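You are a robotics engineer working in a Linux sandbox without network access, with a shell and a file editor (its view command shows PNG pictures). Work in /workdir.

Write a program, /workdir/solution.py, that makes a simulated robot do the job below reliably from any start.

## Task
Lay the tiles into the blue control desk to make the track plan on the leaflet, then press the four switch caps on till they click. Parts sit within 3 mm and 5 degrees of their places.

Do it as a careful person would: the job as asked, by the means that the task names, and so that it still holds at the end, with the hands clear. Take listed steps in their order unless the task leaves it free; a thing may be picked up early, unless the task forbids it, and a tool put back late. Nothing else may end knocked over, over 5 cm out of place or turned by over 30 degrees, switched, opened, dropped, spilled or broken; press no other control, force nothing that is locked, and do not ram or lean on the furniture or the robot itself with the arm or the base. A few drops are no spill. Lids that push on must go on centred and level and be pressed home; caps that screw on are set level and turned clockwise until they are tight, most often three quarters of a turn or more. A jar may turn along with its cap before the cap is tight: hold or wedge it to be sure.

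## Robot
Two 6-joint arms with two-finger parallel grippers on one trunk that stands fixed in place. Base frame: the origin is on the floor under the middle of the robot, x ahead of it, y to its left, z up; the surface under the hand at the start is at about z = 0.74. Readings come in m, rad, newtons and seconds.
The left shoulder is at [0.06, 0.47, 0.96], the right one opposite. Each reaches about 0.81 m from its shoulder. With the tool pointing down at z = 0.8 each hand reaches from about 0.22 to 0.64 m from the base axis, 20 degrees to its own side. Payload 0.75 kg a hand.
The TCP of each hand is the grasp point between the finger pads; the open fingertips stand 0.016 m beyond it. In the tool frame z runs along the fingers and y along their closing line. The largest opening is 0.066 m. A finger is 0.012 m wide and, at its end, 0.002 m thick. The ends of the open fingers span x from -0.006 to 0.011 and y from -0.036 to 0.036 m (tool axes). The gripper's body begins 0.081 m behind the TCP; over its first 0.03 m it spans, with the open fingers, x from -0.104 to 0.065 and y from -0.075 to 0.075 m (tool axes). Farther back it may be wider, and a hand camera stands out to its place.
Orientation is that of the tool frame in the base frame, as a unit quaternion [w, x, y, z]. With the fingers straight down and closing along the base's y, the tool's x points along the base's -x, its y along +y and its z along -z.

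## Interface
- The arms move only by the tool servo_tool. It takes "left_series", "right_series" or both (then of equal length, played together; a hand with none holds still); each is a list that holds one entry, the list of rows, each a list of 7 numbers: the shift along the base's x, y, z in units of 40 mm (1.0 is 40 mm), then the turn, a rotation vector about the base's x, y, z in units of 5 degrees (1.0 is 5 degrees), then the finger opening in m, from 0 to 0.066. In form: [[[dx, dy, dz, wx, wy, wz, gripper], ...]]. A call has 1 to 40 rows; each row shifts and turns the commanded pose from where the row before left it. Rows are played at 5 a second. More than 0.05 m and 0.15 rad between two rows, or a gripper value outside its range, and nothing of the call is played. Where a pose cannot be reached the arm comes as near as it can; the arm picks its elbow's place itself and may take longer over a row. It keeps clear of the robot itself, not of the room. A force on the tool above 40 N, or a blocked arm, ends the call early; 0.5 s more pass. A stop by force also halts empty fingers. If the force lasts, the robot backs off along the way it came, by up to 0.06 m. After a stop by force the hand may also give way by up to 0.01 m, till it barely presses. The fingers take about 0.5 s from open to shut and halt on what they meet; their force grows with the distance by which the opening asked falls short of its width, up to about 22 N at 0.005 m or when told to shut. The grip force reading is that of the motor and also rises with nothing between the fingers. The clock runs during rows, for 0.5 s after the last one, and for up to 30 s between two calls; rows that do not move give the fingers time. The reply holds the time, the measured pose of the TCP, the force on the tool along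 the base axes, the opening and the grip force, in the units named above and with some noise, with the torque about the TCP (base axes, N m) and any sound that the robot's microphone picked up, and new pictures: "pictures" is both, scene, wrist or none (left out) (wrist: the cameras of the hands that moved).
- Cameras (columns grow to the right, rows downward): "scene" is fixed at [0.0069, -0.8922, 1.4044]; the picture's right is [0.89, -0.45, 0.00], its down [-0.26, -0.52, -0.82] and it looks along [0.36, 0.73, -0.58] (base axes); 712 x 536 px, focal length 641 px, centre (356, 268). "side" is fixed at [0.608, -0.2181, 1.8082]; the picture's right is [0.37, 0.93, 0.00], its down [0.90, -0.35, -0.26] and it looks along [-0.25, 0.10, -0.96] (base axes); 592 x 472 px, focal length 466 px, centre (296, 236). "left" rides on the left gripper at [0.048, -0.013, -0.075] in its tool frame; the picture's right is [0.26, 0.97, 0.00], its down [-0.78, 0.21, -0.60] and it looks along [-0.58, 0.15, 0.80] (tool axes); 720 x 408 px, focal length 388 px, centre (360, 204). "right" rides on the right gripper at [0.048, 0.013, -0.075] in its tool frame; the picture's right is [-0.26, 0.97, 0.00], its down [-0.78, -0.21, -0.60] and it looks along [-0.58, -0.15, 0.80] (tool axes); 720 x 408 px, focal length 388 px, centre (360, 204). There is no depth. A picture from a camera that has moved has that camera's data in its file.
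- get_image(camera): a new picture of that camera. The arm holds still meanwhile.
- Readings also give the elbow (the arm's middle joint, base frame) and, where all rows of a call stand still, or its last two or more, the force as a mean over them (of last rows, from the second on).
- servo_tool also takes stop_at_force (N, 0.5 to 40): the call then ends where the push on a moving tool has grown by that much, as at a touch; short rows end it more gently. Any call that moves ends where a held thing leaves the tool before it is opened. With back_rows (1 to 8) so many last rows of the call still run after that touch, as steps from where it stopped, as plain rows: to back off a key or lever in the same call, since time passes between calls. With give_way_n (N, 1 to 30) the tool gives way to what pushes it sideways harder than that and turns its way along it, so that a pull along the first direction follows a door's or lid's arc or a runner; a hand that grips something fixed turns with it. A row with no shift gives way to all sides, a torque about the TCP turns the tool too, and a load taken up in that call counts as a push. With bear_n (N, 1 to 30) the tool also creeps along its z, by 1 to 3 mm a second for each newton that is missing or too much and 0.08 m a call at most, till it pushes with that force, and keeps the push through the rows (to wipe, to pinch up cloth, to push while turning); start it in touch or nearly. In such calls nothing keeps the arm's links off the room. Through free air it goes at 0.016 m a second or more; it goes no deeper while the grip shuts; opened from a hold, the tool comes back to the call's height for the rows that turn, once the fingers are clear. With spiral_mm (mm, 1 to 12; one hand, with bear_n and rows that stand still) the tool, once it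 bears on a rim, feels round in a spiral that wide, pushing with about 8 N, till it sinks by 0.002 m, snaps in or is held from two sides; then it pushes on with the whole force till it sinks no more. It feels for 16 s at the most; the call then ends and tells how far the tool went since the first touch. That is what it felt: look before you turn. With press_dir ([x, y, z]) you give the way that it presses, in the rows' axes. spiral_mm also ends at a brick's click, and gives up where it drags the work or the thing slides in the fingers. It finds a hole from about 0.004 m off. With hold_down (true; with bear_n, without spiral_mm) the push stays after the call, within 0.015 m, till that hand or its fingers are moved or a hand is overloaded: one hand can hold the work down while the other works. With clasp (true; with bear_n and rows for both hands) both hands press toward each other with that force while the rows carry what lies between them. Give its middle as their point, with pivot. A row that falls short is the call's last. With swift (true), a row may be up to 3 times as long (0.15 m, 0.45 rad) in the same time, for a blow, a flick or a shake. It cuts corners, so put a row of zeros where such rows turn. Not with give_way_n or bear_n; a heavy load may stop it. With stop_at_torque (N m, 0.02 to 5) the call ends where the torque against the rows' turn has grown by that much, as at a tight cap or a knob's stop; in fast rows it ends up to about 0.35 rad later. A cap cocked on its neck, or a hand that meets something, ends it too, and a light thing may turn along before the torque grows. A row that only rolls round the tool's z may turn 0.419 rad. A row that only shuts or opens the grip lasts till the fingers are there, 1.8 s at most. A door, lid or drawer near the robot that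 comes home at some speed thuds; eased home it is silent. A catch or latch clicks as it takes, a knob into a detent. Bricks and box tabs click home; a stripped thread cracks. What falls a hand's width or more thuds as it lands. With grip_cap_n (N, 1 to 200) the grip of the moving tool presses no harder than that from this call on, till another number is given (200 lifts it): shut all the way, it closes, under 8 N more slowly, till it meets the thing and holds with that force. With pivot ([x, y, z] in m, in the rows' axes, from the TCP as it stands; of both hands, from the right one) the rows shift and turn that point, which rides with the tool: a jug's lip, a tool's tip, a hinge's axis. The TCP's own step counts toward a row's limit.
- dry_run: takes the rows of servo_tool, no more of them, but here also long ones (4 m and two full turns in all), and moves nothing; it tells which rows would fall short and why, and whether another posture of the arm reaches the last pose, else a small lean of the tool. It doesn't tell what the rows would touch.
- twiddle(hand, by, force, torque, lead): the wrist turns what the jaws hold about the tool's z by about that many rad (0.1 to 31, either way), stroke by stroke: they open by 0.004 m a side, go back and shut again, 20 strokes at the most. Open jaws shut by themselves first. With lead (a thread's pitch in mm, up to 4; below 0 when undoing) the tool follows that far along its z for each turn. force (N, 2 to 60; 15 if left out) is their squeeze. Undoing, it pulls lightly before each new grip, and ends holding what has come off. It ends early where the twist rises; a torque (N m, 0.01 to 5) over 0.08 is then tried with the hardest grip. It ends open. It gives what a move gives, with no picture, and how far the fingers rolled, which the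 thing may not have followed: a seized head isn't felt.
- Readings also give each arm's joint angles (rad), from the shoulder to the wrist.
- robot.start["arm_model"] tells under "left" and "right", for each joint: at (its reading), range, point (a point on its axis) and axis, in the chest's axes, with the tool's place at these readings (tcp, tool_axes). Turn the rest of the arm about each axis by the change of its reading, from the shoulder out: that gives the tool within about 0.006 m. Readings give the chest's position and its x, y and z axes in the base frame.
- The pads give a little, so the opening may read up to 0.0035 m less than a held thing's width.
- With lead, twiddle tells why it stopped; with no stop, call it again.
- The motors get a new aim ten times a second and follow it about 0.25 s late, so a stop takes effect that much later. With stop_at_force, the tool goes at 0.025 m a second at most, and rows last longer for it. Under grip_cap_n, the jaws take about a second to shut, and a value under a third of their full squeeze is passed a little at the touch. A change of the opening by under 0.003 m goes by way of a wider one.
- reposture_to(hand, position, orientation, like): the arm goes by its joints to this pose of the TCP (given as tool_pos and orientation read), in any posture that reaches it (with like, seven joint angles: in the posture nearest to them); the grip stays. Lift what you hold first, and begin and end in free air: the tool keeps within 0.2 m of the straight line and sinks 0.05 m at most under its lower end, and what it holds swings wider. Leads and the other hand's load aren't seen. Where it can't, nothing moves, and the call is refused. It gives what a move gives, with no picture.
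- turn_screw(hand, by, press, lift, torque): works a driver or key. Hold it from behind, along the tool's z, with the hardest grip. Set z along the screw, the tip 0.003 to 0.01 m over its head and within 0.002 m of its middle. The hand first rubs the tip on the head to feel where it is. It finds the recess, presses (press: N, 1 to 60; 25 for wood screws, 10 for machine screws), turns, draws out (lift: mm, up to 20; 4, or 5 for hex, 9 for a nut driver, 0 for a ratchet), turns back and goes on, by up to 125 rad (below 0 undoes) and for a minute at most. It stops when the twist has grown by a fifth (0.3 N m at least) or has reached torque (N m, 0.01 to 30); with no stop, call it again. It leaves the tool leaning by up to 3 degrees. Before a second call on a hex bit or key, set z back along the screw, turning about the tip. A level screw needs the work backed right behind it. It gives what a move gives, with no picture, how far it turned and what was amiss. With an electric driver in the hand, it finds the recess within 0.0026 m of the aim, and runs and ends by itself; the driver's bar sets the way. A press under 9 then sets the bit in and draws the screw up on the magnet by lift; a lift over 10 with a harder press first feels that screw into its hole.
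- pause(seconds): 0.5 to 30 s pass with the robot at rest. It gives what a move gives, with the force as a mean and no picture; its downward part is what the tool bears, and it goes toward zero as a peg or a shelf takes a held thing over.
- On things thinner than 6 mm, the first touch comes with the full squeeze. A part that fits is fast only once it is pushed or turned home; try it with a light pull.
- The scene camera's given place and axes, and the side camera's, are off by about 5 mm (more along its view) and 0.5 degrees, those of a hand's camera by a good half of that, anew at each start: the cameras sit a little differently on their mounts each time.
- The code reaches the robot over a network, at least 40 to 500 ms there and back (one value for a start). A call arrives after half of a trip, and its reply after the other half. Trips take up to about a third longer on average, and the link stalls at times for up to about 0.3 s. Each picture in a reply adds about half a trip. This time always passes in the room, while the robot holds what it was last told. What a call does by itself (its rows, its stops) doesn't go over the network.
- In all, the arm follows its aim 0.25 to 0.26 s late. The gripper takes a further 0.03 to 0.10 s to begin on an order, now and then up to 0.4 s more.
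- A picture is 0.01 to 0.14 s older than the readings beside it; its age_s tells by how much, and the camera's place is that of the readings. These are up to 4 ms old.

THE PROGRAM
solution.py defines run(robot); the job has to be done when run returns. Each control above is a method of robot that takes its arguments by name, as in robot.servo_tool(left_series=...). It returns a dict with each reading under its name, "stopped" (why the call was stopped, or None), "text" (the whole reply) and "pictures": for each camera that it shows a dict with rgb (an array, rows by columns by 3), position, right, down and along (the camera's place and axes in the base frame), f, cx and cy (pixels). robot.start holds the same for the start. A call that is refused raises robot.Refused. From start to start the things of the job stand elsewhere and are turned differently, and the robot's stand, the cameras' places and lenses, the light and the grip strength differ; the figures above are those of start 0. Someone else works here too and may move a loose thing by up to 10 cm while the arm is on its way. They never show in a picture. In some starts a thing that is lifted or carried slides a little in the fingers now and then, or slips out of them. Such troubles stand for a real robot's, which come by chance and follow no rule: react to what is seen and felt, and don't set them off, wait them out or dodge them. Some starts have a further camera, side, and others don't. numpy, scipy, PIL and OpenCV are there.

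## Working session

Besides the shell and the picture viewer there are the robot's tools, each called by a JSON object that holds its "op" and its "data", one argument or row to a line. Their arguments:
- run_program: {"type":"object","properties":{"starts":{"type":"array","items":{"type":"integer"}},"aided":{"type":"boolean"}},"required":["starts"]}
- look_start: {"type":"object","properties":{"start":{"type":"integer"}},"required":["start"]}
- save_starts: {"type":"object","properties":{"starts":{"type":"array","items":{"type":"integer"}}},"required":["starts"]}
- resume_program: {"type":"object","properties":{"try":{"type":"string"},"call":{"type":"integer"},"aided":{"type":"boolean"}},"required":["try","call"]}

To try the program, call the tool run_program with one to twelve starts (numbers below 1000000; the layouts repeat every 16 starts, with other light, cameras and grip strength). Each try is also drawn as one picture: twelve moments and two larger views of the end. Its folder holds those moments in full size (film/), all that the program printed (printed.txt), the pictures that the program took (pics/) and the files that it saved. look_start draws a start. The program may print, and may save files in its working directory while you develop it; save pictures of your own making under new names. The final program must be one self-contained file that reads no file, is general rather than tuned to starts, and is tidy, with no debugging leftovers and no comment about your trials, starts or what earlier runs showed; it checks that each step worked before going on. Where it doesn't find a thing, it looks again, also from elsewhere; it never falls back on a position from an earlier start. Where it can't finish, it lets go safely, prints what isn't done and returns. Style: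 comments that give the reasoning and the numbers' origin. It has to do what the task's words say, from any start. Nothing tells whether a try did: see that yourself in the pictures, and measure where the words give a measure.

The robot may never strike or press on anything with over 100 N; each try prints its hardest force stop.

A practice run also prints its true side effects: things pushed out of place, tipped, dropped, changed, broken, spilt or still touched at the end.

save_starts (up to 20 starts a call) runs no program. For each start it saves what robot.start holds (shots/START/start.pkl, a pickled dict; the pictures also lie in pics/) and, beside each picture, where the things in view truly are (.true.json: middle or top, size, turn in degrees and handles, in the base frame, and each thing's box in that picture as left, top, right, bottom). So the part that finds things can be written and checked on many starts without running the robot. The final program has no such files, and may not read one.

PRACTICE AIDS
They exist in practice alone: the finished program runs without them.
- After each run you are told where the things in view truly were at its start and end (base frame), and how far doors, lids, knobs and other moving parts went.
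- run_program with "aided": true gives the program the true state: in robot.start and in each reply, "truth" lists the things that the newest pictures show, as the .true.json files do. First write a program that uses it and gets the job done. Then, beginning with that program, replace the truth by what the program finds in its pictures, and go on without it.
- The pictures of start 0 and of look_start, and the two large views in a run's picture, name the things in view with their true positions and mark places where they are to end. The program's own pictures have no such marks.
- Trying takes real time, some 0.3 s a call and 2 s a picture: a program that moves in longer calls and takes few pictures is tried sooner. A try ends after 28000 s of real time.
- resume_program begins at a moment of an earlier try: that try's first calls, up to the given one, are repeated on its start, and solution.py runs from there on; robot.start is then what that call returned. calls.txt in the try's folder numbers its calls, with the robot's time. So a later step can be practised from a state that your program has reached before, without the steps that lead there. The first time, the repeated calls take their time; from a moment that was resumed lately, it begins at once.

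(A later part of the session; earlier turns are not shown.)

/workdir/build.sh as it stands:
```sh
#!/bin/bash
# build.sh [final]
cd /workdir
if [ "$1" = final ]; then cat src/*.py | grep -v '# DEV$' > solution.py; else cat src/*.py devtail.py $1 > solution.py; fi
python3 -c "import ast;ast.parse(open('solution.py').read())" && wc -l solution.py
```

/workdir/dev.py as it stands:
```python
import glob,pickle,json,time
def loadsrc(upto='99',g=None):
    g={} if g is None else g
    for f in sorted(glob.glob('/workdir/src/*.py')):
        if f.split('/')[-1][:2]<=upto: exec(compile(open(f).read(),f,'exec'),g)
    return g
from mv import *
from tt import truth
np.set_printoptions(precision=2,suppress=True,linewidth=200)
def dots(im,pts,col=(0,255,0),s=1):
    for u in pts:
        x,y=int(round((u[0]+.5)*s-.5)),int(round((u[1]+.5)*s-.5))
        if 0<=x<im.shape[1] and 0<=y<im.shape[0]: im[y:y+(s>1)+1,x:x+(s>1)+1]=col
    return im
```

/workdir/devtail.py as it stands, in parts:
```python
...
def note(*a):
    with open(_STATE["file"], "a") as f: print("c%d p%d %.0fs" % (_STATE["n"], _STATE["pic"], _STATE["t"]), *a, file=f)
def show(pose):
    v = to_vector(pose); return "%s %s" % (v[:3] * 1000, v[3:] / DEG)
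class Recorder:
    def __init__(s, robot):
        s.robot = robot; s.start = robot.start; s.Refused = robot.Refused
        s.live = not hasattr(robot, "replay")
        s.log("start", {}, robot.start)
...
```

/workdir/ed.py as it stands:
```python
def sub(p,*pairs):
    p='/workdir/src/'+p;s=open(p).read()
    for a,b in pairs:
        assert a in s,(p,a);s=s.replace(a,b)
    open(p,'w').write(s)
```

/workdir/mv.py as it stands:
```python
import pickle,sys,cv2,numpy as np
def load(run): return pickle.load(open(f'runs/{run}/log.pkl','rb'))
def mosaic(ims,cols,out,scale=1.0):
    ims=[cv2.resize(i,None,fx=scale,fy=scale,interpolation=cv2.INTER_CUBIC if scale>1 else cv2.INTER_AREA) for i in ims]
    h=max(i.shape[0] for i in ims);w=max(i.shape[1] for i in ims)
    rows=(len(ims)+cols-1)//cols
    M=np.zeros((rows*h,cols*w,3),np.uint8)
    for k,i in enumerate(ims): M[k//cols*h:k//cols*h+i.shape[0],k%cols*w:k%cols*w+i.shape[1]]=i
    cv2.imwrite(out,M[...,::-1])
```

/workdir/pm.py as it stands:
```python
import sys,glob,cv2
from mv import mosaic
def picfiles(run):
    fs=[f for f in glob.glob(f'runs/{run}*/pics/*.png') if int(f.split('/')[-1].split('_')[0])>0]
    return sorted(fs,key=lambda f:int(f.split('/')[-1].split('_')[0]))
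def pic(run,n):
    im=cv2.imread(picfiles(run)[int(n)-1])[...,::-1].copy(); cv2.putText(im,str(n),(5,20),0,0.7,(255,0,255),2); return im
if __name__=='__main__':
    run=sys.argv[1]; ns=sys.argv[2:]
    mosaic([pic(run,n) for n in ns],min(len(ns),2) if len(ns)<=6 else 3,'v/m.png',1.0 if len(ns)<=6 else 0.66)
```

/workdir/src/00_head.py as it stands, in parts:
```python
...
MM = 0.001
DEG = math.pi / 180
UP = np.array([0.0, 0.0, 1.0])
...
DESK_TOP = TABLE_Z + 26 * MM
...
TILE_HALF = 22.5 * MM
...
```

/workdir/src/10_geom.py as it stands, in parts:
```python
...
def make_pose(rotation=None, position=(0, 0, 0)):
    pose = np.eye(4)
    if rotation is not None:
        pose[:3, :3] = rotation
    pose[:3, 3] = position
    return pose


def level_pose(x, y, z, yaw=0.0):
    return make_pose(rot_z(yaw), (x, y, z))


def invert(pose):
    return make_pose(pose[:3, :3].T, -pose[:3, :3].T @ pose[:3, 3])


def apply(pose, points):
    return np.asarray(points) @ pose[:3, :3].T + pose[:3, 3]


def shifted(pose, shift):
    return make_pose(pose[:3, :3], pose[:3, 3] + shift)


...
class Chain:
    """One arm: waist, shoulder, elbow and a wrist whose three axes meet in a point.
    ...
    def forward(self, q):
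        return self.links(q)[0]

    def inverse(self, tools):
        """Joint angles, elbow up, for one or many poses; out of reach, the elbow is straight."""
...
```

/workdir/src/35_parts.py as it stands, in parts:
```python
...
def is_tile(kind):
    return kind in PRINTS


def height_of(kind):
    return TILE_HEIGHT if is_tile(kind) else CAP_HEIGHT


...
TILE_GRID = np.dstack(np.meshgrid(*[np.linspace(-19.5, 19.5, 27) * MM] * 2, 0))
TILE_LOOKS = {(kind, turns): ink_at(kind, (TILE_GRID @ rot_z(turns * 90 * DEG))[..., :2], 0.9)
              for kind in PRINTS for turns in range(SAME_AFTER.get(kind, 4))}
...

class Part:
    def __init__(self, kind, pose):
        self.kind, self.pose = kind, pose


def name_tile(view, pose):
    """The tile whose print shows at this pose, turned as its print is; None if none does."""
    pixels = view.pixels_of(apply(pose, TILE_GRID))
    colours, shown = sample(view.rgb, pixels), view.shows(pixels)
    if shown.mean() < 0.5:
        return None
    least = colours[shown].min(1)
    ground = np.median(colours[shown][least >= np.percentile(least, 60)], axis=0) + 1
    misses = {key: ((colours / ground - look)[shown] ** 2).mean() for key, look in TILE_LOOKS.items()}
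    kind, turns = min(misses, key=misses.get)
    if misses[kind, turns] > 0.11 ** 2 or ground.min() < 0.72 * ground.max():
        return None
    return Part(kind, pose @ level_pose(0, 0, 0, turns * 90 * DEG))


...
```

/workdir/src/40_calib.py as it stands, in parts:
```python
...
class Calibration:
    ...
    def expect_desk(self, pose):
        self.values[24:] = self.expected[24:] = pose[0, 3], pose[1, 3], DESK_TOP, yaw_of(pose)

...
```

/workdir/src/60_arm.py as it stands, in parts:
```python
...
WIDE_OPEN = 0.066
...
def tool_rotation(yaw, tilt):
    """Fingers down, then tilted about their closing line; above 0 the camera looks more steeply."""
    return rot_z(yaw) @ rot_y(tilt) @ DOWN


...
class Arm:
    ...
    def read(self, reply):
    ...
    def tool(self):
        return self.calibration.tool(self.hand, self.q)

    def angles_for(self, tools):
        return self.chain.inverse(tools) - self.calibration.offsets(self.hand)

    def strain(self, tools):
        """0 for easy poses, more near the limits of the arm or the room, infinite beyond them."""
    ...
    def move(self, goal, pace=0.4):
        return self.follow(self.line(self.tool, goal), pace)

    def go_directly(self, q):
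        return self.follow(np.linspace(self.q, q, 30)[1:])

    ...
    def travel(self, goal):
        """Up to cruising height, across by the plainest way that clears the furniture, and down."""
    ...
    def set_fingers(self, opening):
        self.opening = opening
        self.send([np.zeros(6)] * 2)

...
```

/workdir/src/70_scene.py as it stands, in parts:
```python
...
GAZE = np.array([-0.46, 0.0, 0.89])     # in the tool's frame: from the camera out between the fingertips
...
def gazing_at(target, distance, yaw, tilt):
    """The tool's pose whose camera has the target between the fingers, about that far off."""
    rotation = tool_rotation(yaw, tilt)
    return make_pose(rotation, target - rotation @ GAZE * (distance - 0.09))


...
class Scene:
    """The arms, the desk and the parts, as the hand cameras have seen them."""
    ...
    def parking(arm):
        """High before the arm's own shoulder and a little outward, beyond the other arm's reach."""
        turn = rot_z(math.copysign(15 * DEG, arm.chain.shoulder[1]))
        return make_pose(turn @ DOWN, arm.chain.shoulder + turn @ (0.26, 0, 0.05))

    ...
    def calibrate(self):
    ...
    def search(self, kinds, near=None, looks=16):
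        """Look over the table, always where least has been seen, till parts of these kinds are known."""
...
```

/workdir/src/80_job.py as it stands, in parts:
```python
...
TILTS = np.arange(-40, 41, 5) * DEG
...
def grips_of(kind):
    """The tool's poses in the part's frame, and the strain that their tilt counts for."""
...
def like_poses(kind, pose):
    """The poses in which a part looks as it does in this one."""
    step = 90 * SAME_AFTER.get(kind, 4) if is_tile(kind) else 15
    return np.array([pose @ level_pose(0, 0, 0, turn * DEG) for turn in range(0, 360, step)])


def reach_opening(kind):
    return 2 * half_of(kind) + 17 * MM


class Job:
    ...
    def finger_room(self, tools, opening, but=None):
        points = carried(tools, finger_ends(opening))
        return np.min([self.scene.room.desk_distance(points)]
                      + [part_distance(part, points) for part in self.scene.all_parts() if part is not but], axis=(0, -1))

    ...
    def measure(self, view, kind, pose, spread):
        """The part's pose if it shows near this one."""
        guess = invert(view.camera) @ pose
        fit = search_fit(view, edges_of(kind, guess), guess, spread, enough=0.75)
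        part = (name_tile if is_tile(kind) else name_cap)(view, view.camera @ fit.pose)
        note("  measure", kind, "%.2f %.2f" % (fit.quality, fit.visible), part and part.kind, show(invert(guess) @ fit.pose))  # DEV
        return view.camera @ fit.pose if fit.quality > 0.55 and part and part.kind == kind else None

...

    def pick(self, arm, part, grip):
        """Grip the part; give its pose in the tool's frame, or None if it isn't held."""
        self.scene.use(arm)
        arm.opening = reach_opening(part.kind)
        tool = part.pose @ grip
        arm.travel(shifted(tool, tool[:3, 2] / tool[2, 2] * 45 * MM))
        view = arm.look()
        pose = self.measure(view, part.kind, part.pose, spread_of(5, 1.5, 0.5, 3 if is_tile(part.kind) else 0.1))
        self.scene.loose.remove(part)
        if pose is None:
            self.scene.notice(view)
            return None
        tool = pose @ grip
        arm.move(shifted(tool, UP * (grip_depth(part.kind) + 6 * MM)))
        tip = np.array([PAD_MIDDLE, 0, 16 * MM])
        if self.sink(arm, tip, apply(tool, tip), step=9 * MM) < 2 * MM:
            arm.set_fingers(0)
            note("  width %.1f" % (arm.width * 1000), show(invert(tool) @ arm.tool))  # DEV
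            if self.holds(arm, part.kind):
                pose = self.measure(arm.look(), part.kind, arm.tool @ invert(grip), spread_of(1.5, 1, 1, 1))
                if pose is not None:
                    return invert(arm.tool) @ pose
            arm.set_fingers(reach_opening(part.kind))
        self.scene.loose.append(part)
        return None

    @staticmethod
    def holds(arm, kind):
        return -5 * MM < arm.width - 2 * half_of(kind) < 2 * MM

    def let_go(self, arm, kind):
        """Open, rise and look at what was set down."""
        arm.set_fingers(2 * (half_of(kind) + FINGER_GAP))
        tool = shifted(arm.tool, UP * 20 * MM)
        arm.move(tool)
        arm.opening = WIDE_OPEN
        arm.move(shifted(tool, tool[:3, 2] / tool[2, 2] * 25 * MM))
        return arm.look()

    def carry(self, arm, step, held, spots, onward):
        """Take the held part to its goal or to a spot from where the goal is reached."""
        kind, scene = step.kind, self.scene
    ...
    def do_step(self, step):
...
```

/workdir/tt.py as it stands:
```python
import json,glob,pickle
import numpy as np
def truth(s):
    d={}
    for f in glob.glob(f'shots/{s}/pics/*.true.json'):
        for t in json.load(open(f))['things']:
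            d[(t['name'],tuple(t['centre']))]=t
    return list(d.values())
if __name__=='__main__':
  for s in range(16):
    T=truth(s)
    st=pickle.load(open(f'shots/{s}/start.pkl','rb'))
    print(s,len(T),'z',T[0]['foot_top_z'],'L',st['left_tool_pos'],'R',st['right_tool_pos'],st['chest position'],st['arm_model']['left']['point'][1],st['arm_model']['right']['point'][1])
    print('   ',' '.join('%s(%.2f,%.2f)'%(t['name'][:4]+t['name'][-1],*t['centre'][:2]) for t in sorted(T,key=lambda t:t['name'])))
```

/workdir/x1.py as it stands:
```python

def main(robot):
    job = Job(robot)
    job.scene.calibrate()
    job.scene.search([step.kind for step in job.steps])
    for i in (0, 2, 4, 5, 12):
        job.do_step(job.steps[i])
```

View /workdir/v/m.png

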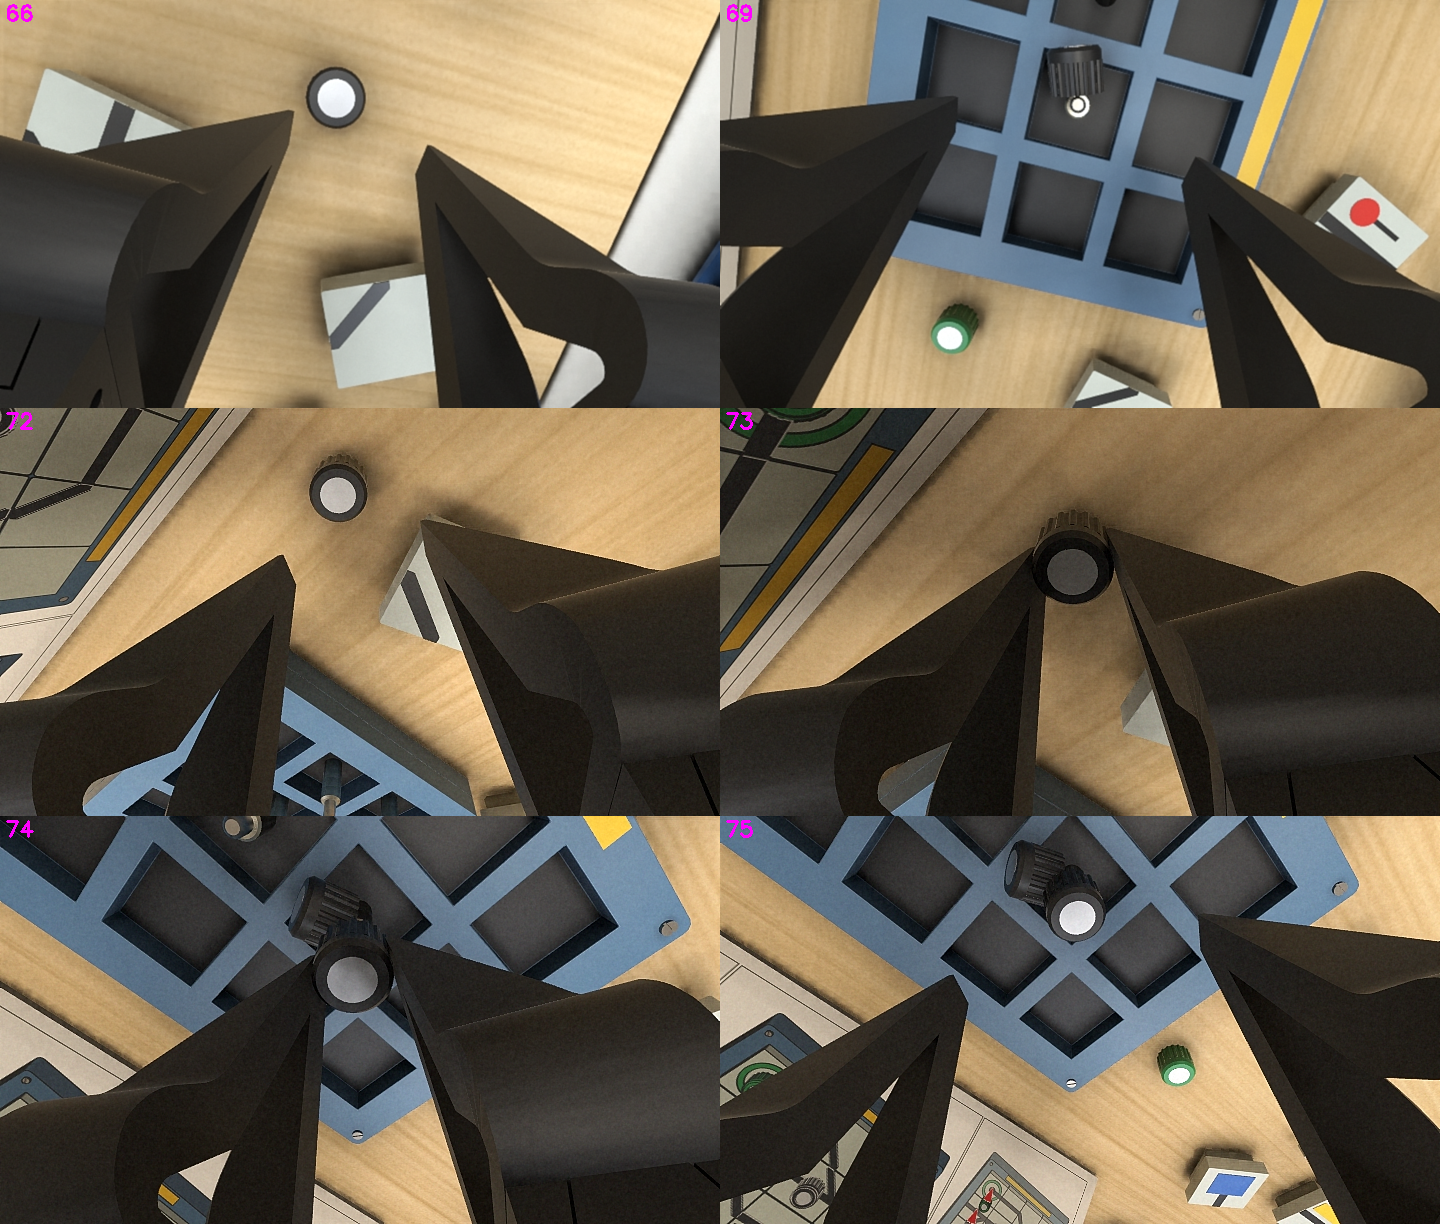

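```bash
cd /workdir && python3 - <<'E'
from ed import sub
sub('35_parts.py',('''    least = colours[shown].min(1)
    ground = np.median(colours[shown][least >= np.percentile(least, 60)], axis=0) + 1
    misses = {key: ((colours / ground - look)[shown] ** 2).mean() for key, look in TILE_LOOKS.items()}
''','''    colours = colours[shown]
    ground = np.median(colours[colours.min(1) >= np.percentile(colours.min(1), 60)], axis=0) + 1
    colours = (colours / ground).ravel()
    # The hand casts soft shadows: the light may vary over the tile as a quadratic.
    x, y = np.repeat(TILE_GRID[shown, :2] / TILE_HALF, 3, axis=0).T
    shades = np.c_[np.ones_like(x), x, y, x * x, x * y, y * y]
    misses = {}
    for key, look in TILE_LOOKS.items():
        lit = shades * look[shown].reshape(-1, 1)
        misses[key] = ((lit @ np.linalg.solve(lit.T @ lit, lit.T @ colours) - colours) ** 2).mean()
'''),('''    if misses[kind, turns] > 0.11 ** 2''','''    LAST[:] = kind, misses[kind, turns] ** 0.5, sorted(misses.values())[1] ** 0.5, ground.min() / ground.max()  # DEV
    if misses[kind, turns] > 0.11 ** 2'''),('''class Part:''','''LAST = []  # DEV
class Part:'''))
sub('80_job.py',('''        arm.travel(shifted(tool, tool[:3, 2] / tool[2, 2] * 45 * MM))
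''','''        arm.travel(self.hover(arm, tool))
'''),('''            arm.set_fingers(reach_opening(part.kind))
        self.scene.loose.append(part)
''','''            arm.set_fingers(reach_opening(part.kind))
        arm.move(shifted(arm.tool, UP * 20 * MM))
        self.scene.loose.append(part)
'''),('''        tool = shifted(arm.tool, UP * 20 * MM)
        arm.move(tool)
        arm.opening = WIDE_OPEN
        arm.move(shifted(tool, tool[:3, 2] / tool[2, 2] * 25 * MM))
''','''        tool = arm.tool
        arm.move(shifted(tool, UP * 25 * MM))
        arm.opening = WIDE_OPEN
        arm.move(self.hover(arm, tool))
'''),('''    def pick(self''','''    @staticmethod
    def hover(arm, tool):
        """A pose over this one from which the camera has what lay between the fingers in full view."""
        ways = [tool[:3, :3] @ (GAZE * share + UP * (1 - share)) for share in (0.8, 0.5, 0.25, 0)]
        tools = np.array([shifted(tool, way / way[2] * 40 * MM) for way in ways])
        return tools[np.argmin(np.minimum(arm.strain(tools), 99).round() + np.array([0.1, 0.2, 0.3, 0.4]))]

    def pick(self'''),('''part and part.kind, show(''','''part and part.kind, np.round(LAST[1:], 3).tolist(), show('''))
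open('x1.py','w').write('''
def main(robot):
    job = Job(robot)
    job.scene.calibrate()
    job.scene.search([step.kind for step in job.steps])
    for i in (0, 1, 2, 4, 5, 6):
        job.do_step(job.steps[i])
    right, left = job.scene.arms
    for kind in ("black cap", "tile"):
        part = min((p for p in job.scene.loose if (p.kind == kind or kind == "tile" and is_tile(p.kind))), key=lambda p: np.linalg.norm(p.pose[:2, 3] - (0.38, -0.35)))
        grips, _ = grips_of(part.kind)
        tools = (like_poses(part.kind, part.pose)[:, None] @ grips[3::len(TILTS)]).reshape(-1, 4, 4)
        cost = right.strain(tools) + 9 * (job.finger_room(tools, reach_opening(part.kind), but=part) < 3 * MM)
        if cost.min() > 5: continue
        held = job.pick(right, part, invert(part.pose) @ tools[cost.argmin()])
        if held is None: continue
        back = right.tool
        right.move(shifted(back, UP * 0.1))
        goal = make_pose(tool_rotation(60 * DEG, -75 * DEG), (0.32, -0.02, 1.02))
        if goal[1, 2] < 0: goal = make_pose(tool_rotation(60 * DEG, 75 * DEG), (0.32, -0.02, 1.02))
        note("show", right.angles_for(goal), show(goal @ held))
        right.go_directly(right.angles_for(goal))
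        P = right.tool @ held; target = apply(P, -UP * height_of(part.kind))
        T = np.array([gazing_at(target, 0.15, y * DEG, t * DEG) for y in range(0, 360, 10) for t in range(-90, 91, 10)])
        T = T[left.strain(T) < 3]
        facing = (T[:, :3, :3] @ GAZE) @ P[:3, 2]
        for want in (1, 0.7):
            i = abs(facing - want).argmin(); note("facing", facing[i])
            left.go_directly(left.angles_for(shifted(T[i], (0, 0.1, 0))))
            left.move(T[i]); left.look()
            left.move(shifted(T[i], (0, 0.1, 0)))
            left.go_directly(left.angles_for(job.scene.parking(left)))
        right.go_directly(right.angles_for(shifted(back, UP * 0.1))); right.move(back); job.let_go(right, part.kind)
''')
E
./build.sh x1.py; python3 - <<'E'
import os; os.chdir('/workdir')
from dev import *
g=loadsrc(); globals().update(g)
print(tool_rotation(0,30*DEG))
st=pickle.load(open('shots/1/start.pkl','rb'))
c=Chain(st,'right')
for y,t in ((60,75),(60,-75),(240,75),(240,-75)):
    goal = make_pose(tool_rotation(y * DEG, t * DEG), (0.32, -0.02, 1.02)); print(y,t,goal[:3,2],c.inverse(goal))
print(grips_of('black cap')[0][3])
E
```

```text
1458 solution.py
[[-0.87  0.   -0.5 ]
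 [ 0.    1.    0.  ]
 [ 0.5   0.   -0.87]]
60 75 [-0.48 -0.84 -0.26] [ 1.05  1.22  0.2  -0.    3.04 -0.  ]
60 -75 [ 0.48  0.84 -0.26] [ 1.05  0.1   2.12  3.14  0.39 -3.14]
240 75 [ 0.48  0.84 -0.26] [1.05 0.1  2.12 3.14 0.39 0.  ]
240 -75 [-0.48 -0.84 -0.26] [ 1.05  1.22  0.2  -0.    3.04  3.14]
[[-0.91  0.    0.42 -0.  ]
 [ 0.    1.    0.    0.  ]
 [-0.42  0.   -0.91  0.01]
 [ 0.    0.    0.    1.  ]]
```

```bash
cd /workdir && python3 - <<'E'
from dev import *
g=loadsrc(); globals().update(g)
st=pickle.load(open('shots/1/start.pkl','rb'))
class R: start=st
sc=Scene(R); right,left=sc.arms
sc.calibration.expect_desk(level_pose(0.385,-0.105,DESK_TOP,-90*DEG))
for gi in (3,13):
  held=invert(grips_of('black cap')[0][gi])
  q=np.array([1.2,-0.3,1.8,0,0.3,0]); tool=right.chain.forward(q); P=tool@held; print(tool[:3,3],'bottom',-P[:3,2])
  target=apply(P,-UP*0.016)
  T = np.array([gazing_at(target, 0.15, y * DEG, t * DEG) for y in range(0, 360, 10) for t in range(-100, 101, 10)])
  T = T[left.strain(T) < 3]
  facing = (T[:, :3, :3] @ GAZE) @ P[:3, 2]
  for want in (1,.7):
    i=abs(facing-want).argmin(); print(facing[i],T[i][:3,3],left.angles_for(T[i]),left.angles_for(shifted(T[i],(0,0.06,0))))
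E
```

```text
[ 0.23 -0.04  1.24] bottom [ 0.29  0.73 -0.62]
1.0016026875959398 [0.25 0.02 1.19] [-0.79  0.08  1.82 -1.9   1.22  2.  ] [-0.66 -0.04  1.98 -1.85  1.35  1.99]
0.7048958388571562 [0.23 0.04 1.23] [-0.98 -0.13  1.49 -0.65  0.93  0.75] [-0.85 -0.29  1.64 -0.74  1.02  0.86]
[ 0.23 -0.04  1.24] bottom [0.35 0.91 0.21]
1.0015247815309636 [0.26 0.04 1.25] [-0.87  0.18  0.93 -0.73  1.52  0.89] [-0.75  0.01  1.16 -0.78  1.55  1.01]
0.7025191383981713 [0.25 0.01 1.29] [-0.88  0.22  0.84 -0.85  1.43 -2.28] [-0.77  0.03  1.09 -0.92  1.47 -2.16]
```

```bash
cd /workdir && python3 - <<'E'
s=open('x1.py').read()
s=s.replace('grips[3::','grips[13::').replace('0.15, y','0.16, y').replace('range(-90, 91','range(-100, 101')
s=s.replace('''make_pose(tool_rotation(60 * DEG, -75 * DEG), (0.32, -0.02, 1.02))
        if goal[1, 2] < 0: goal = make_pose(tool_rotation(60 * DEG, 75 * DEG), (0.32, -0.02, 1.02))''','right.chain.forward(np.array([1.2,-0.3,1.8,0,0.3,0]))')
open('x1.py','w').write(s)
E
./build.sh x1.py
```

```text
1457 solution.py
```

{"op": "run_program", "data": {
  "starts": [1,2,3],
  "aided": true
}}

```text
start 1: the program ran to its end; ended at 714 s after 298 calls; force stops 0; side effects: none; picture: runs/009_start1/film.png
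truly, at the start (base frame, m): buffer stop tile middle [0.256, -0.216, 0.751], turned -27.0 degrees; platform tile middle [0.432, 0.243, 0.751], turned 92.0 degrees; curve tile middle [0.423, -0.293, 0.751], turned -67.0 degrees; engine shed tile middle [0.459, 0.153, 0.751], turned -145.0 degrees; signal tile middle [0.248, -0.054, 0.751], turned -22.0 degrees; points tile middle [0.261, -0.436, 0.751], turned -129.0 degrees; points tile middle [0.592, 0.181, 0.751], turned 175.0 degrees; mirrored points tile middle [0.33, 0.065, 0.751], turned 167.0 degrees; blank tile middle [0.609, -0.448, 0.751], turned 142.0 degrees; curve tile middle [0.372, 0.171, 0.751], turned 111.0 degrees; straight tile middle [0.215, 0.17, 0.751], turned 94.0 degrees; turntable tile middle [0.343, -0.422, 0.751], turned -27.0 degrees; black switch cap middle [0.291, 0.131, 0.748], turned -17.0 degrees; black switch cap middle [0.292, -0.308, 0.748], turned -166.0 degrees; black switch cap middle [0.487, -0.285, 0.748], turned 37.0 degrees; green switch cap middle [0.419, 0.041, 0.748], turned -44.0 degrees
truly, at the end (base frame, m): buffer stop tile middle [0.431, -0.036, 0.765], turned 90.0 degrees; platform tile middle [0.431, -0.082, 0.765], turned -90.0 degrees; curve tile middle [0.431, -0.128, 0.765], turned 0.0 degrees; engine shed tile middle [0.459, 0.153, 0.751], turned -145.0 degrees; signal tile middle [0.385, -0.036, 0.765], turned -90.0 degrees; points tile middle [0.385, -0.082, 0.765], turned -90.0 degrees; points tile middle [0.385, -0.128, 0.765], turned 90.0 degrees; mirrored points tile middle [0.33, 0.065, 0.751], turned 167.0 degrees; blank tile middle [0.609, -0.448, 0.751], turned 142.0 degrees; curve tile middle [0.372, 0.171, 0.751], turned 111.0 degrees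; straight tile middle [0.215, 0.17, 0.751], turned 94.0 degrees; turntable tile middle [0.339, -0.424, 0.751], turned -27.0 degrees; black switch cap middle [0.291, 0.131, 0.748], turned -17.0 degrees; black switch cap middle [0.289, -0.309, 0.748], turned -166.0 degrees; black switch cap middle [0.487, -0.285, 0.748], turned 37.0 degrees; green switch cap middle [0.419, 0.041, 0.748], turned -44.0 degrees

start 2: the program ran to its end; ended at 890 s after 522 calls; force stops 0; side effects: none; picture: runs/009_start2/film.png
truly, at the start (base frame, m): buffer stop tile middle [0.261, -0.117, 0.751], turned -1.0 degrees; platform tile middle [0.438, 0.123, 0.751], turned -105.0 degrees; curve tile middle [0.489, -0.474, 0.751], turned 137.0 degrees; engine shed tile middle [0.619, 0.217, 0.751], turned 150.0 degrees; signal tile middle [0.285, 0.021, 0.751], turned 122.0 degrees; points tile middle [0.533, -0.279, 0.751], turned 26.0 degrees; points tile middle [0.445, 0.191, 0.751], turned -176.0 degrees; mirrored points tile middle [0.358, -0.226, 0.751], turned 119.0 degrees; blank tile middle [0.64, -0.342, 0.751], turned 76.0 degrees; curve tile middle [0.493, 0.259, 0.751], turned 85.0 degrees; straight tile middle [0.352, 0.175, 0.751], turned 81.0 degrees; turntable tile middle [0.256, -0.287, 0.751], turned 166.0 degrees; black switch cap middle [0.296, 0.126, 0.748], turned -90.0 degrees; black switch cap middle [0.349, -0.321, 0.748], turned -178.0 degrees; black switch cap middle [0.483, -0.336, 0.748], turned -92.0 degrees; green switch cap middle [0.548, -0.093, 0.748], turned 124.0 degrees
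truly, at the end (base frame, m): buffer stop tile middle [0.481, 0.014, 0.765], turned 90.0 degrees; platform tile middle [0.481, -0.032, 0.765], turned -90.0 degrees; curve tile middle [0.481, -0.078, 0.765], turned 1.0 degrees; engine shed tile middle [0.619, 0.217, 0.751], turned 150.0 degrees; signal tile middle [0.435, 0.014, 0.765], turned -90.0 degrees; points tile middle [0.435, -0.032, 0.765], turned -90.0 degrees; points tile middle [0.434, -0.035, 0.788], turned -90.0 degrees; mirrored points tile middle [0.36, -0.222, 0.751], turned 120.0 degrees; blank tile middle [0.64, -0.342, 0.751], turned 76.0 degrees; curve tile middle [0.493, 0.259, 0.751], turned 85.0 degrees; straight tile middle [0.352, 0.175, 0.751], turned 81.0 degrees; turntable tile middle [0.256, -0.287, 0.751], turned 166.0 degrees; black switch cap middle [0.296, 0.126, 0.748], turned -90.0 degrees; black switch cap middle [0.346, -0.323, 0.748], turned -178.0 degrees; black switch cap middle [0.483, -0.336, 0.748], turned -92.0 degrees; green switch cap middle [0.548, -0.093, 0.748], turned 124.0 degrees

start 3: the program ran to its end; ended at 692 s after 311 calls; force stops 0; side effects: none; picture: runs/009_start3/film.png
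truly, at the start (base frame, m): buffer stop tile middle [0.464, -0.281, 0.751], turned -115.0 degrees; platform tile middle [0.456, 0.181, 0.751], turned -66.0 degrees; curve tile middle [0.302, -0.246, 0.751], turned 96.0 degrees; engine shed tile middle [0.533, 0.196, 0.751], turned -179.0 degrees; signal tile middle [0.263, 0.077, 0.751], turned -152.0 degrees; points tile middle [0.529, -0.163, 0.751], turned 95.0 degrees; points tile middle [0.487, 0.297, 0.751], turned 135.0 degrees; mirrored points tile middle [0.274, 0.231, 0.751], turned 161.0 degrees; blank tile middle [0.387, -0.205, 0.751], turned 85.0 degrees; curve tile middle [0.604, 0.269, 0.751], turned -104.0 degrees; straight tile middle [0.355, 0.149, 0.751], turned 7.0 degrees; turntable tile middle [0.28, -0.061, 0.751], turned -173.0 degrees; black switch cap middle [0.661, 0.291, 0.748], turned -168.0 degrees; black switch cap middle [0.372, -0.284, 0.748], turned -49.0 degrees; black switch cap middle [0.592, -0.315, 0.748], turned -10.0 degrees; green switch cap middle [0.379, 0.237, 0.748], turned -125.0 degrees
truly, at the end (base frame, m): buffer stop tile middle [0.481, 0.064, 0.765], turned 90.0 degrees; platform tile middle [0.481, 0.018, 0.765], turned -90.0 degrees; curve tile middle [0.481, -0.028, 0.765], turned 0.0 degrees; engine shed tile middle [0.533, 0.196, 0.751], turned -179.0 degrees; signal tile middle [0.435, 0.064, 0.765], turned -90.0 degrees; points tile middle [0.435, -0.028, 0.765], turned 90.0 degrees; points tile middle [0.435, 0.018, 0.765], turned -90.0 degrees; mirrored points tile middle [0.274, 0.231, 0.751], turned 161.0 degrees; blank tile middle [0.386, -0.207, 0.751], turned 85.0 degrees; curve tile middle [0.604, 0.269, 0.751], turned -104.0 degrees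; straight tile middle [0.355, 0.149, 0.751], turned 7.0 degrees; turntable tile middle [0.28, -0.061, 0.751], turned -173.0 degrees; black switch cap middle [0.661, 0.291, 0.748], turned -168.0 degrees; black switch cap middle [0.37, -0.286, 0.748], turned -49.0 degrees; black switch cap middle [0.592, -0.315, 0.748], turned -10.0 degrees; green switch cap middle [0.379, 0.237, 0.748], turned -125.0 degrees
```

```bash
cd /workdir; ls -la runs/009_start1; sed -n '/== step/,$p' runs/009_start1/dbg.txt | grep -v "nudge\|travel" | cut -c1-200
```

```text
total 1624
drwxr-xr-x  4 agent agent    4096 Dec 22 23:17 .
drwxr-xr-x 18 agent agent    4096 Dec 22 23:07 ..
-rw-r--r--  1 agent agent    6711 Jan  1  1970 calls.txt
-rw-r--r--  1 agent agent   23948 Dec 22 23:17 dbg.txt
drwxr-xr-x  2 agent agent    4096 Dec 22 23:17 film
-rw-r--r--  1 agent agent 1534132 Jan  1  1970 film.png
drwxr-xr-x  2 agent agent    4096 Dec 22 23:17 pics
-rw-r--r--  1 agent agent       0 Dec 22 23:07 printed.txt
-rw-r--r--  1 agent agent   71917 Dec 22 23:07 solution.py
c55 p24 192s == step buffer stop
c55 p24 192s plan buffer stop right turn 0 0 tilt 0 total 0.30 direct 0.30
c58 p25 200s   measure buffer stop 0.99 1.00 buffer stop [0.043, 0.163, 0.906] [-0.6  1.4  1.2] [0.4 0.2 0.3]
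c63 p25 207s   width 44.2 [-0.4  1.1  0.6] [-0.1 -0.2  0.3]
c64 p26 208s   measure buffer stop 0.89 0.86 buffer stop [0.068, 0.146, 0.906] [-0.8 -0.1  0.6] [0.3 0.3 0.5]
c64 p26 208s carry buffer stop choice 0 1 0.00
c67 p27 216s   measure buffer stop 0.82 0.87 buffer stop [0.082, 0.155, 0.925] [-0.1  0.   0.2] [ 0.5 -0.2  0. ]
c67 p27 216s   desk 1.00 96 [-0.5 -0.1  0.1] [-0.2  0.   0.1]
c77 p27 228s   sunk: rise 0.0 left 1.0 [-0.  -0.4  1. ] [0.6 0.5 0.3]
c81 p28 233s   desk 1.00 187 [ 0.3 -0.   0. ] [-0.2 -0.   0.1]
c81 p28 233s   measure buffer stop 0.98 1.00 buffer stop [0.05, 0.161, 0.926] [-0.  -0.2  0.9] [0.3 0.  0. ]
c81 p28 233s == step platform
c81 p28 233s plan platform left turn 0 2 tilt 30 total 2.45 direct 2.45
c84 p29 243s   measure platform 0.99 1.00 platform [0.052, 0.182, 0.966] [-0.7 -0.3  0.5] [ 0.5 -0.2 -0.2]
c88 p29 249s   width 44.2 [-1.4  0.1 -0.5] [ 0.3  0.  -0.1]
c89 p30 250s   measure platform 0.95 0.89 platform [0.062, 0.18, 0.965] [ 0.2 -0.1  0.4] [-0.3  0.4 -0.1]
c89 p30 250s carry platform choice 0 1 0.62
c92 p31 260s   measure platform 0.94 0.89 platform [0.073, 0.172, 0.954] [-0.1  0.  -0. ] [-0.4  0.2 -0. ]
c92 p31 260s   desk 1.00 393 [-0.1 -0.1 -0.3] [0. 0. 0.]
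c102 p31 273s   sunk: rise 0.0 left 1.0 [0.1 0.3 1. ] [ 0.3 -0.5 -0. ]
c106 p32 278s   desk 1.00 514 [ 0.2 -0.2  0.1] [-0.1 -0.1  0. ]
c106 p32 278s   measure platform 0.98 1.00 platform [0.058, 0.169, 0.951] [0.2 0.3 0.7] [ 0.2  0.2 -0. ]
c106 p32 278s == step curve
c106 p32 278s plan curve left turn 0 0 tilt 5 total 4.44 direct inf
c106 p32 278s plan curve right turn 0 1 tilt 5 total 0.11 direct 0.11
c109 p33 287s   measure curve 0.95 1.00 curve [0.027, 0.152, 0.899] [-0.2 -1.   0.3] [-0.1  0.1  0.2]
c113 p33 294s   width 44.3 [0.1 0.2 0.5] [ 0.  -0.2 -0.5]
c114 p34 295s   measure curve 0.97 0.84 curve [0.051, 0.167, 0.905] [0.1 0.1 0.1] [-0.2  0.1 -0.2]
c114 p34 295s carry curve choice 0 1 0.00
c117 p35 301s   measure curve 0.78 0.83 curve [0.055, 0.139, 0.915] [-0.1  0.1 -0.3] [ 0.4 -0.1 -0.2]
c117 p35 301s   desk 1.00 197 [-0.1 -0.3 -0.6] [-0.1  0.1  0.1]
c123 p35 309s   sunk: rise 0.0 left 9.5 [0.1 0.7 9.5] [ 0.9 -0.3  0.3]
c124 p35 310s carry curve choice 0 1 0.00
c126 p36 313s   measure curve 0.75 0.84 curve [0.054, 0.133, 0.909] [ 0.1 -0.1  0.4] [2.4 0.5 0.2]
c126 p36 313s   desk 1.00 189 [ 0.1 -0.5 -0.1] [-0.2  0.   0.1]
c134 p36 323s   sunk: rise 0.0 left 0.5 [-0.1  0.3  0.5] [ 0.3 -0.3  0.1]
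c138 p37 328s   desk 1.00 339 [-0.  -0.4 -0.1] [-0.1  0.1  0.1]
c138 p37 328s   measure curve 1.00 1.00 curve [0.03, 0.152, 0.92] [-0.3 -0.5  0.8] [-0.3 -0.   0.1]
c138 p37 328s == step signal
c138 p37 328s plan signal right turn 0 0 tilt 10 total 0.51 direct 0.51
c140 p38 334s   measure signal 0.97 1.00 signal [0.04, 0.147, 0.927] [-1.1  0.5  1.6] [0.1 0.2 0.1]
c144 p38 340s   width 44.2 [-0.4  1.2 -0.9] [-0.4  0.3 -0.3]
c145 p39 341s   measure signal 0.94 0.89 signal [0.068, 0.15, 0.93] [-0.1 -0.2 -0.6] [-0.2 -0.2  0. ]
c145 p39 341s carry signal choice 0 1 0.40
c148 p40 347s   measure signal 0.87 0.89 signal [0.068, 0.151, 0.929] [-0.7  0.1  0.5] [ 0.5 -2.1  0.4]
c148 p40 347s   desk 0.98 399 [-0.6 -0.5 -0.1] [-0.1  0.2  0.2]
c154 p40 355s   sunk: rise 7.5 left 0.5 [-0.2 -0.   8. ] [ 0.2  0.3 -0.2]
c158 p41 360s   desk 0.98 586 [-0.6 -0.5  0.3] [-0.3  0.1  0.1]
c158 p41 360s   measure signal 0.97 1.00 signal [0.047, 0.153, 0.922] [0.1 0.1 0.8] [ 0.2 -0.4  0. ]
c158 p41 360s == step points
c158 p41 360s plan points right turn 0 1 tilt 10 total 0.51 direct 0.51
c158 p41 360s plan points left turn 0 3 tilt 20 total 5.38 direct inf
c160 p42 366s   measure points 0.86 1.00 points [0.061, 0.176, 0.897] [-0.7 -0.8  0.7] [-0.5  0.1  0.1]
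c164 p42 372s   width 44.4 [-1.4  1.2 -0.8] [ 0.   0.  -0.8]
c165 p43 373s   measure points 0.88 0.87 points [0.08, 0.173, 0.905] [ 0.1 -1.  -0.7] [-0.3 -0.  -0.6]
c165 p43 373s carry points choice 0 1 0.40
c168 p44 379s   measure points 0.79 0.87 points [0.067, 0.167, 0.921] [ 0.  -0.   0.1] [ 0.2 -0.1 -0. ]
c168 p44 379s   desk 0.99 248 [-0.  -0.1  0.1] [-0.1  0.1  0. ]
c178 p44 392s   sunk: rise 6.5 left 0.4 [-0.1 -0.5  6.9] [0.1 0.7 0.3]
c182 p45 397s   desk 1.00 325 [-0.   0.   0.1] [-0.1  0.   0.1]
c182 p45 397s   measure points 0.87 1.00 points [0.096, 0.171, 0.922] [-0.  -0.   0.6] [0.  0.2 0.2]
c182 p45 397s == step points
c182 p45 397s plan points left turn 0 0 tilt 35 total 3.70 direct 3.70
c185 p46 410s   measure points 0.86 1.00 points [0.057, 0.163, 0.957] [0.  0.3 1.2] [-0.4  0.1  0.1]
c189 p46 416s   width 44.5 [0.8 1.7 0.4] [-0.2 -0.5 -0.4]
c190 p47 416s   measure points 0.86 0.87 points [0.069, 0.158, 0.962] [ 0.6  0.1 -0.5] [-0.2  0.1 -0.4]
c190 p47 416s carry points choice 0 1 1.16
c194 p48 430s   measure points 0.80 0.87 points [0.078, 0.17, 0.952] [ 0.   0.  -0.2] [0.1 1.  0.1]
c194 p48 430s   desk 0.99 259 [0.2 0.  0.1] [ 0.1  0.2 -0.1]
c205 p48 444s   sunk: rise 6.5 left 0.7 [-0.2  0.1  7.2] [ 0.2 -0.3  0.2]
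c209 p49 449s   desk 1.00 387 [0.1 0.2 0.2] [-0.  0. -0.]
c209 p49 449s   measure points 0.87 1.00 None [0.148, 0.154, 0.951] [-0.   0.   0.3] [0.1 0.4 0.4]
c209 p49 449s == step points
c212 p50 461s notice [('curve', [425.0, -138.0]), ('platform', [426.0, -90.0]), ('straight', [426.0, -57.0]), ('signal', [378.0, -42.0]), ('curve', [368.0, 167.0]), ('green cap', [414.0, 37.0])] 14
c215 p51 472s notice [('black cap', [285.0, -313.0]), ('black cap', [481.0, -291.0])] 14
c217 p52 479s notice [('black cap', [481.0, -291.0])] 11
c219 p53 484s notice [('turntable', [336.0, -426.0]), ('black cap', [287.0, -312.0])] 11
c222 p54 493s notice [('mirrored points', [325.0, 61.0]), ('engine shed', [454.0, 149.0]), ('curve', [367.0, 166.0]), ('green cap', [414.0, 36.0]), ('black cap', [286.0, 127.0])] 11
c224 p55 497s notice [('engine shed', [454.0, 149.0]), ('green cap', [413.0, 36.0])] 11
c227 p56 507s notice [('black cap', [479.0, -292.0])] 11
c229 p57 516s notice [('turntable', [333.0, -427.0]), ('black cap', [283.0, -313.0])] 11
c231 p58 524s notice [('mirrored points', [326.0, 61.0]), ('engine shed', [456.0, 149.0]), ('green cap', [415.0, 36.0]), ('black cap', [287.0, 128.0])] 10
c233 p59 533s notice [('blank', [600.0, -455.0]), ('black cap', [479.0, -291.0])] 10
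c236 p60 546s notice [('curve', [367.0, 167.0]), ('black cap', [285.0, 128.0])] 10
c238 p61 554s notice [('straight', [210.0, 166.0])] 10
c240 p62 563s notice [('platform', [427.0, -91.0]), ('signal', [379.0, -43.0]), ('buffer stop', [427.0, -43.0])] 13
c242 p63 567s notice [('engine shed', [454.0, 150.0])] 13
c245 p64 579s notice [('turntable', [334.0, -427.0]), ('black cap', [284.0, -313.0])] 13
c247 p65 587s notice [('black cap', [282.0, -312.0])] 13
c249 p66 594s   measure black cap 1.00 1.00 black cap [0.037, 0.157, 0.898] [ 2.7  0.7 -1.3] [-0.3 -0.1  0. ]
c254 p66 601s   width 19.0 [-0.2  0.6 -0.2] [-0.2 -0.3 -0. ]
c255 p67 602s   measure black cap 0.95 0.70 black cap [0.037, 0.157, 0.898] [-0.4 -0.5  0.8] [ 0.1  0.8 -0.1]
c256 p67 604s show [ 1.2 -0.3  1.8  0.   0.3 -0. ] [ 229.6  -35.  1232.1] [ 59.9 -87.3  49.2]
c257 p67 609s facing 1.0009275566553748
c262 p68 625s facing 0.7114987749383455
c275 p71 656s   measure turntable 0.99 1.00 turntable [0.066, 0.162, 0.901] [-0.6  0.5  0.4] [0.2 0.1 0.1]
c279 p71 663s   width 44.5 [-2.2 -0.1  0.2] [-0.1  0.6 -0.3]
c280 p72 664s   measure turntable 0.98 0.91 turntable [0.073, 0.157, 0.907] [-1.4 -0.   0.9] [-0.4 -0.3 -0.2]
c281 p72 666s show [ 1.2 -0.3  1.8  0.   0.3 -0. ] [ 230.9  -30.6 1231.4] [ 60.3 -88.3  48.3]
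c282 p72 671s facing 1.0016147147429966
c287 p73 687s facing 0.6972366230516233
c298 p75 714s real 577 s, cpu 24 s
```

```bash
cd /workdir && sed -n '/== step/,$p' runs/009_start2/dbg.txt | grep "==\|sunk\|plan\|!!\|None\|real" | cut -c1-200;  sed -n '/== step/,$p' runs/009_start3/dbg.txt | grep "==\|sunk\|plan\|!!\|None\|real" | cut -c1-200
```

```text
c51 p23 146s == step buffer stop
c51 p23 146s plan buffer stop left turn 0 1 tilt 15 total 2.06 direct 2.06
c72 p26 187s   sunk: rise 0.0 left 0.7 [-0.1 -0.6  0.7] [-0.6 -0.6 -0. ]
c76 p27 191s == step platform
c76 p27 191s plan platform left turn 0 2 tilt 30 total 1.81 direct 1.81
c97 p30 224s   sunk: rise 0.0 left 0.8 [0.  0.8 0.8] [ 0.1 -0.4  0.1]
c101 p31 229s == step curve
c101 p31 229s plan curve left turn 0 0 tilt 5 total 3.01 direct 6.62
c101 p31 229s plan curve right turn 0 3 tilt 5 total 0.11 direct 0.11
c121 p34 260s   sunk: rise 0.0 left 0.6 [0.3 0.  0.6] [0.5 0.1 0.4]
c125 p35 265s == step signal
c125 p35 265s plan signal left turn 0 3 tilt 5 total 0.12 direct 0.12
c147 p38 302s   sunk: rise 0.0 left 0.9 [0.1 0.2 0.9] [ 0.2 -0.7  0.1]
c151 p39 307s == step points
c151 p39 307s plan points left turn 0 2 tilt 15 total 0.87 direct 0.87
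c151 p39 307s plan points right turn 0 3 tilt 5 total 0.51 direct 0.51
c173 p42 347s   sunk: rise 6.5 left -0.8 [ 0.1 -0.7  5.7] [0.8 1.  0. ]
c177 p43 352s   measure points 0.82 1.00 None [0.121, 0.175, 0.88] [ 0.3 -0.2  0.7] [-0.6 -0.2  0. ]
c177 p43 352s == step points
c177 p43 352s plan points left turn 0 2 tilt 15 total 0.97 direct 0.97
c197 p46 384s   sunk: rise 8.0 left 14.5 [ 1.3  1.2 22.5] [ 0.3 -1.  -0.1]
c207 p47 396s   sunk: rise 8.0 left 14.9 [ 1.   1.1 22.9] [ 1.5 -1.5  0.3]
c217 p48 407s   sunk: rise 8.5 left 14.2 [ 2.1  1.3 22.7] [-0.2 -0.  -0. ]
c227 p49 419s   sunk: rise 8.0 left 14.9 [ 1.2  0.9 22.9] [ 1.2 -2.   0.3]
c236 p50 429s   sunk: rise 8.5 left 14.3 [ 2.   1.4 22.8] [ 0.9 -1.1  0.2]
c241 p51 435s == step points
c241 p51 435s plan points right turn 0 0 tilt 5 total 0.51 direct 0.51
c259 p54 462s   sunk: rise 9.5 left 12.3 [-0.9  0.5 21.8] [0.4 0.7 0.5]
c269 p55 473s   sunk: rise 10.0 left 12.6 [-1.3  1.1 22.6] [ 0.2  0.5 -0.1]
c280 p56 486s   sunk: rise 10.0 left 12.6 [-0.9  1.1 22.6] [ 0.7  0.9 -0.2]
c290 p57 496s   sunk: rise 10.0 left 12.5 [-1.3  0.9 22.5] [0.2 0.4 0.3]
c301 p58 509s   sunk: rise 9.5 left 12.5 [-1.5  1.1 22. ] [ 0.4  0.4 -0.3]
c306 p59 515s == step points
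c306 p59 515s plan points right turn 0 0 tilt 5 total 0.41 direct 0.41
c322 p62 534s   sunk: rise 7.5 left 14.8 [-1.3  1.4 22.3] [-0.1  0.3  0.1]
c333 p63 546s   sunk: rise 7.5 left 14.7 [-1.9  0.9 22.2] [ 0.6  0.7 -0.1]
c344 p64 558s   sunk: rise 7.5 left 14.2 [-1.   1.1 21.7] [0.5 0.9 0.6]
c353 p65 569s   sunk: rise 8.0 left 14.6 [-1.7  0.3 22.6] [ 1.1  1.5 -0.1]
c363 p66 580s   sunk: rise 8.0 left 14.5 [-0.9  1.2 22.5] [ 0.5  0.4 -0.1]
c368 p67 586s == step points
c368 p67 586s plan points right turn 0 0 tilt 5 total 0.41 direct 0.41
c387 p70 607s   sunk: rise 6.0 left 16.3 [-1.6  1.4 22.3] [ 0.2  0.5 -0. ]
c398 p71 619s   sunk: rise 6.0 left 16.3 [-1.   0.5 22.3] [1.2 2.1 0.3]
c408 p72 630s   sunk: rise 6.5 left 15.6 [-1.6  1.2 22.1] [-0.3 -0.1  0. ]
c419 p73 642s   sunk: rise 6.5 left 15.5 [-1.5  0.8 22. ] [0.2 0.4 0.2]
c430 p74 654s   sunk: rise 6.5 left 15.9 [-1.6  1.  22.4] [ 0.2  0.4 -0.1]
c435 p75 660s   measure points 0.45 1.00 None [0.117, 0.196, 0.898] [ 1.6 -0.9 17.4] [-6.7 11.7  1.2]
c435 p75 660s == step points
c522 p101 890s real 838 s, cpu 25 s
c44 p20 140s == step buffer stop
c44 p20 140s plan buffer stop right turn 0 0 tilt 5 total 3.01 direct 4.17
c60 p23 173s   sunk: rise 0.0 left 1.3 [0.6 1.3 1.3] [-0.  -0.   0.1]
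c64 p24 179s == step buffer stop
c64 p24 179s plan buffer stop left turn 0 1 tilt 5 total 0.11 direct 0.11
c88 p27 224s   sunk: rise 0.0 left 1.0 [-0.1 -0.3  1. ] [-0.3  0.1 -0. ]
c92 p28 230s == step platform
c92 p28 230s plan platform left turn 0 2 tilt 15 total 0.54 direct 0.54
c111 p31 264s   sunk: rise 0.0 left 0.8 [0.2 0.7 0.7] [-0.1  0.4  0.3]
c115 p32 269s == step curve
c115 p32 269s plan curve left turn 0 2 tilt 5 total 3.79 direct 5.67
c115 p32 269s plan curve right turn 0 3 tilt 15 total 0.42 direct 0.42
c134 p35 302s   sunk: rise 0.0 left 0.6 [0.6 0.4 0.6] [0.1 0.3 0.1]
c138 p36 308s == step signal
c138 p36 308s plan signal left turn 0 1 tilt 5 total 0.11 direct 0.11
c158 p39 342s   sunk: rise 0.0 left 1.1 [0.2 0.1 1.1] [ 0.4 -0.7 -0.7]
c162 p40 347s == step points
c162 p40 347s plan points left turn 0 2 tilt 5 total 0.41 direct 0.41
c162 p40 347s plan points right turn 0 0 tilt 10 total 1.56 direct 1.56
c176 p43 372s   sunk: rise 8.5 left 19.4 [ 1.2  1.5 27.9] [ 0.4 -0.8 -0.3]
c188 p44 387s   sunk: rise 8.0 left 2.1 [ 0.6  0.2 10.1] [-0.1  0.4  0. ]
c192 p45 393s == step points
c192 p45 393s plan points right turn 0 1 tilt 5 total 0.51 direct 0.51
c216 p48 434s   sunk: rise 9.5 left -0.4 [ 0.1 -0.2  9.1] [-0.9 -0.3 -0.3]
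c220 p49 439s   measure points 0.87 1.00 None [0.144, 0.165, 0.952] [ 0.2 -0.2  0.6] [0.3 0.9 0.3]
c220 p49 439s == step points
c311 p75 692s real 575 s, cpu 22 s
```

```bash
cd /workdir && sed -i 's/s.live = not hasattr(robot, "replay")/s.live = type(robot).__name__ != "Replay"/' devtail.py && python3 - <<'E'
from pm import *
ims=[pic('009_start1',n)[20:240,240:480] for n in (68,69,73,74)]+[pic('009_start3',n)[20:240,240:480] for n in (68,69,73,74)]
mosaic(ims,4,'v/m.png',1.7)
E
```

```text
(no output)
```

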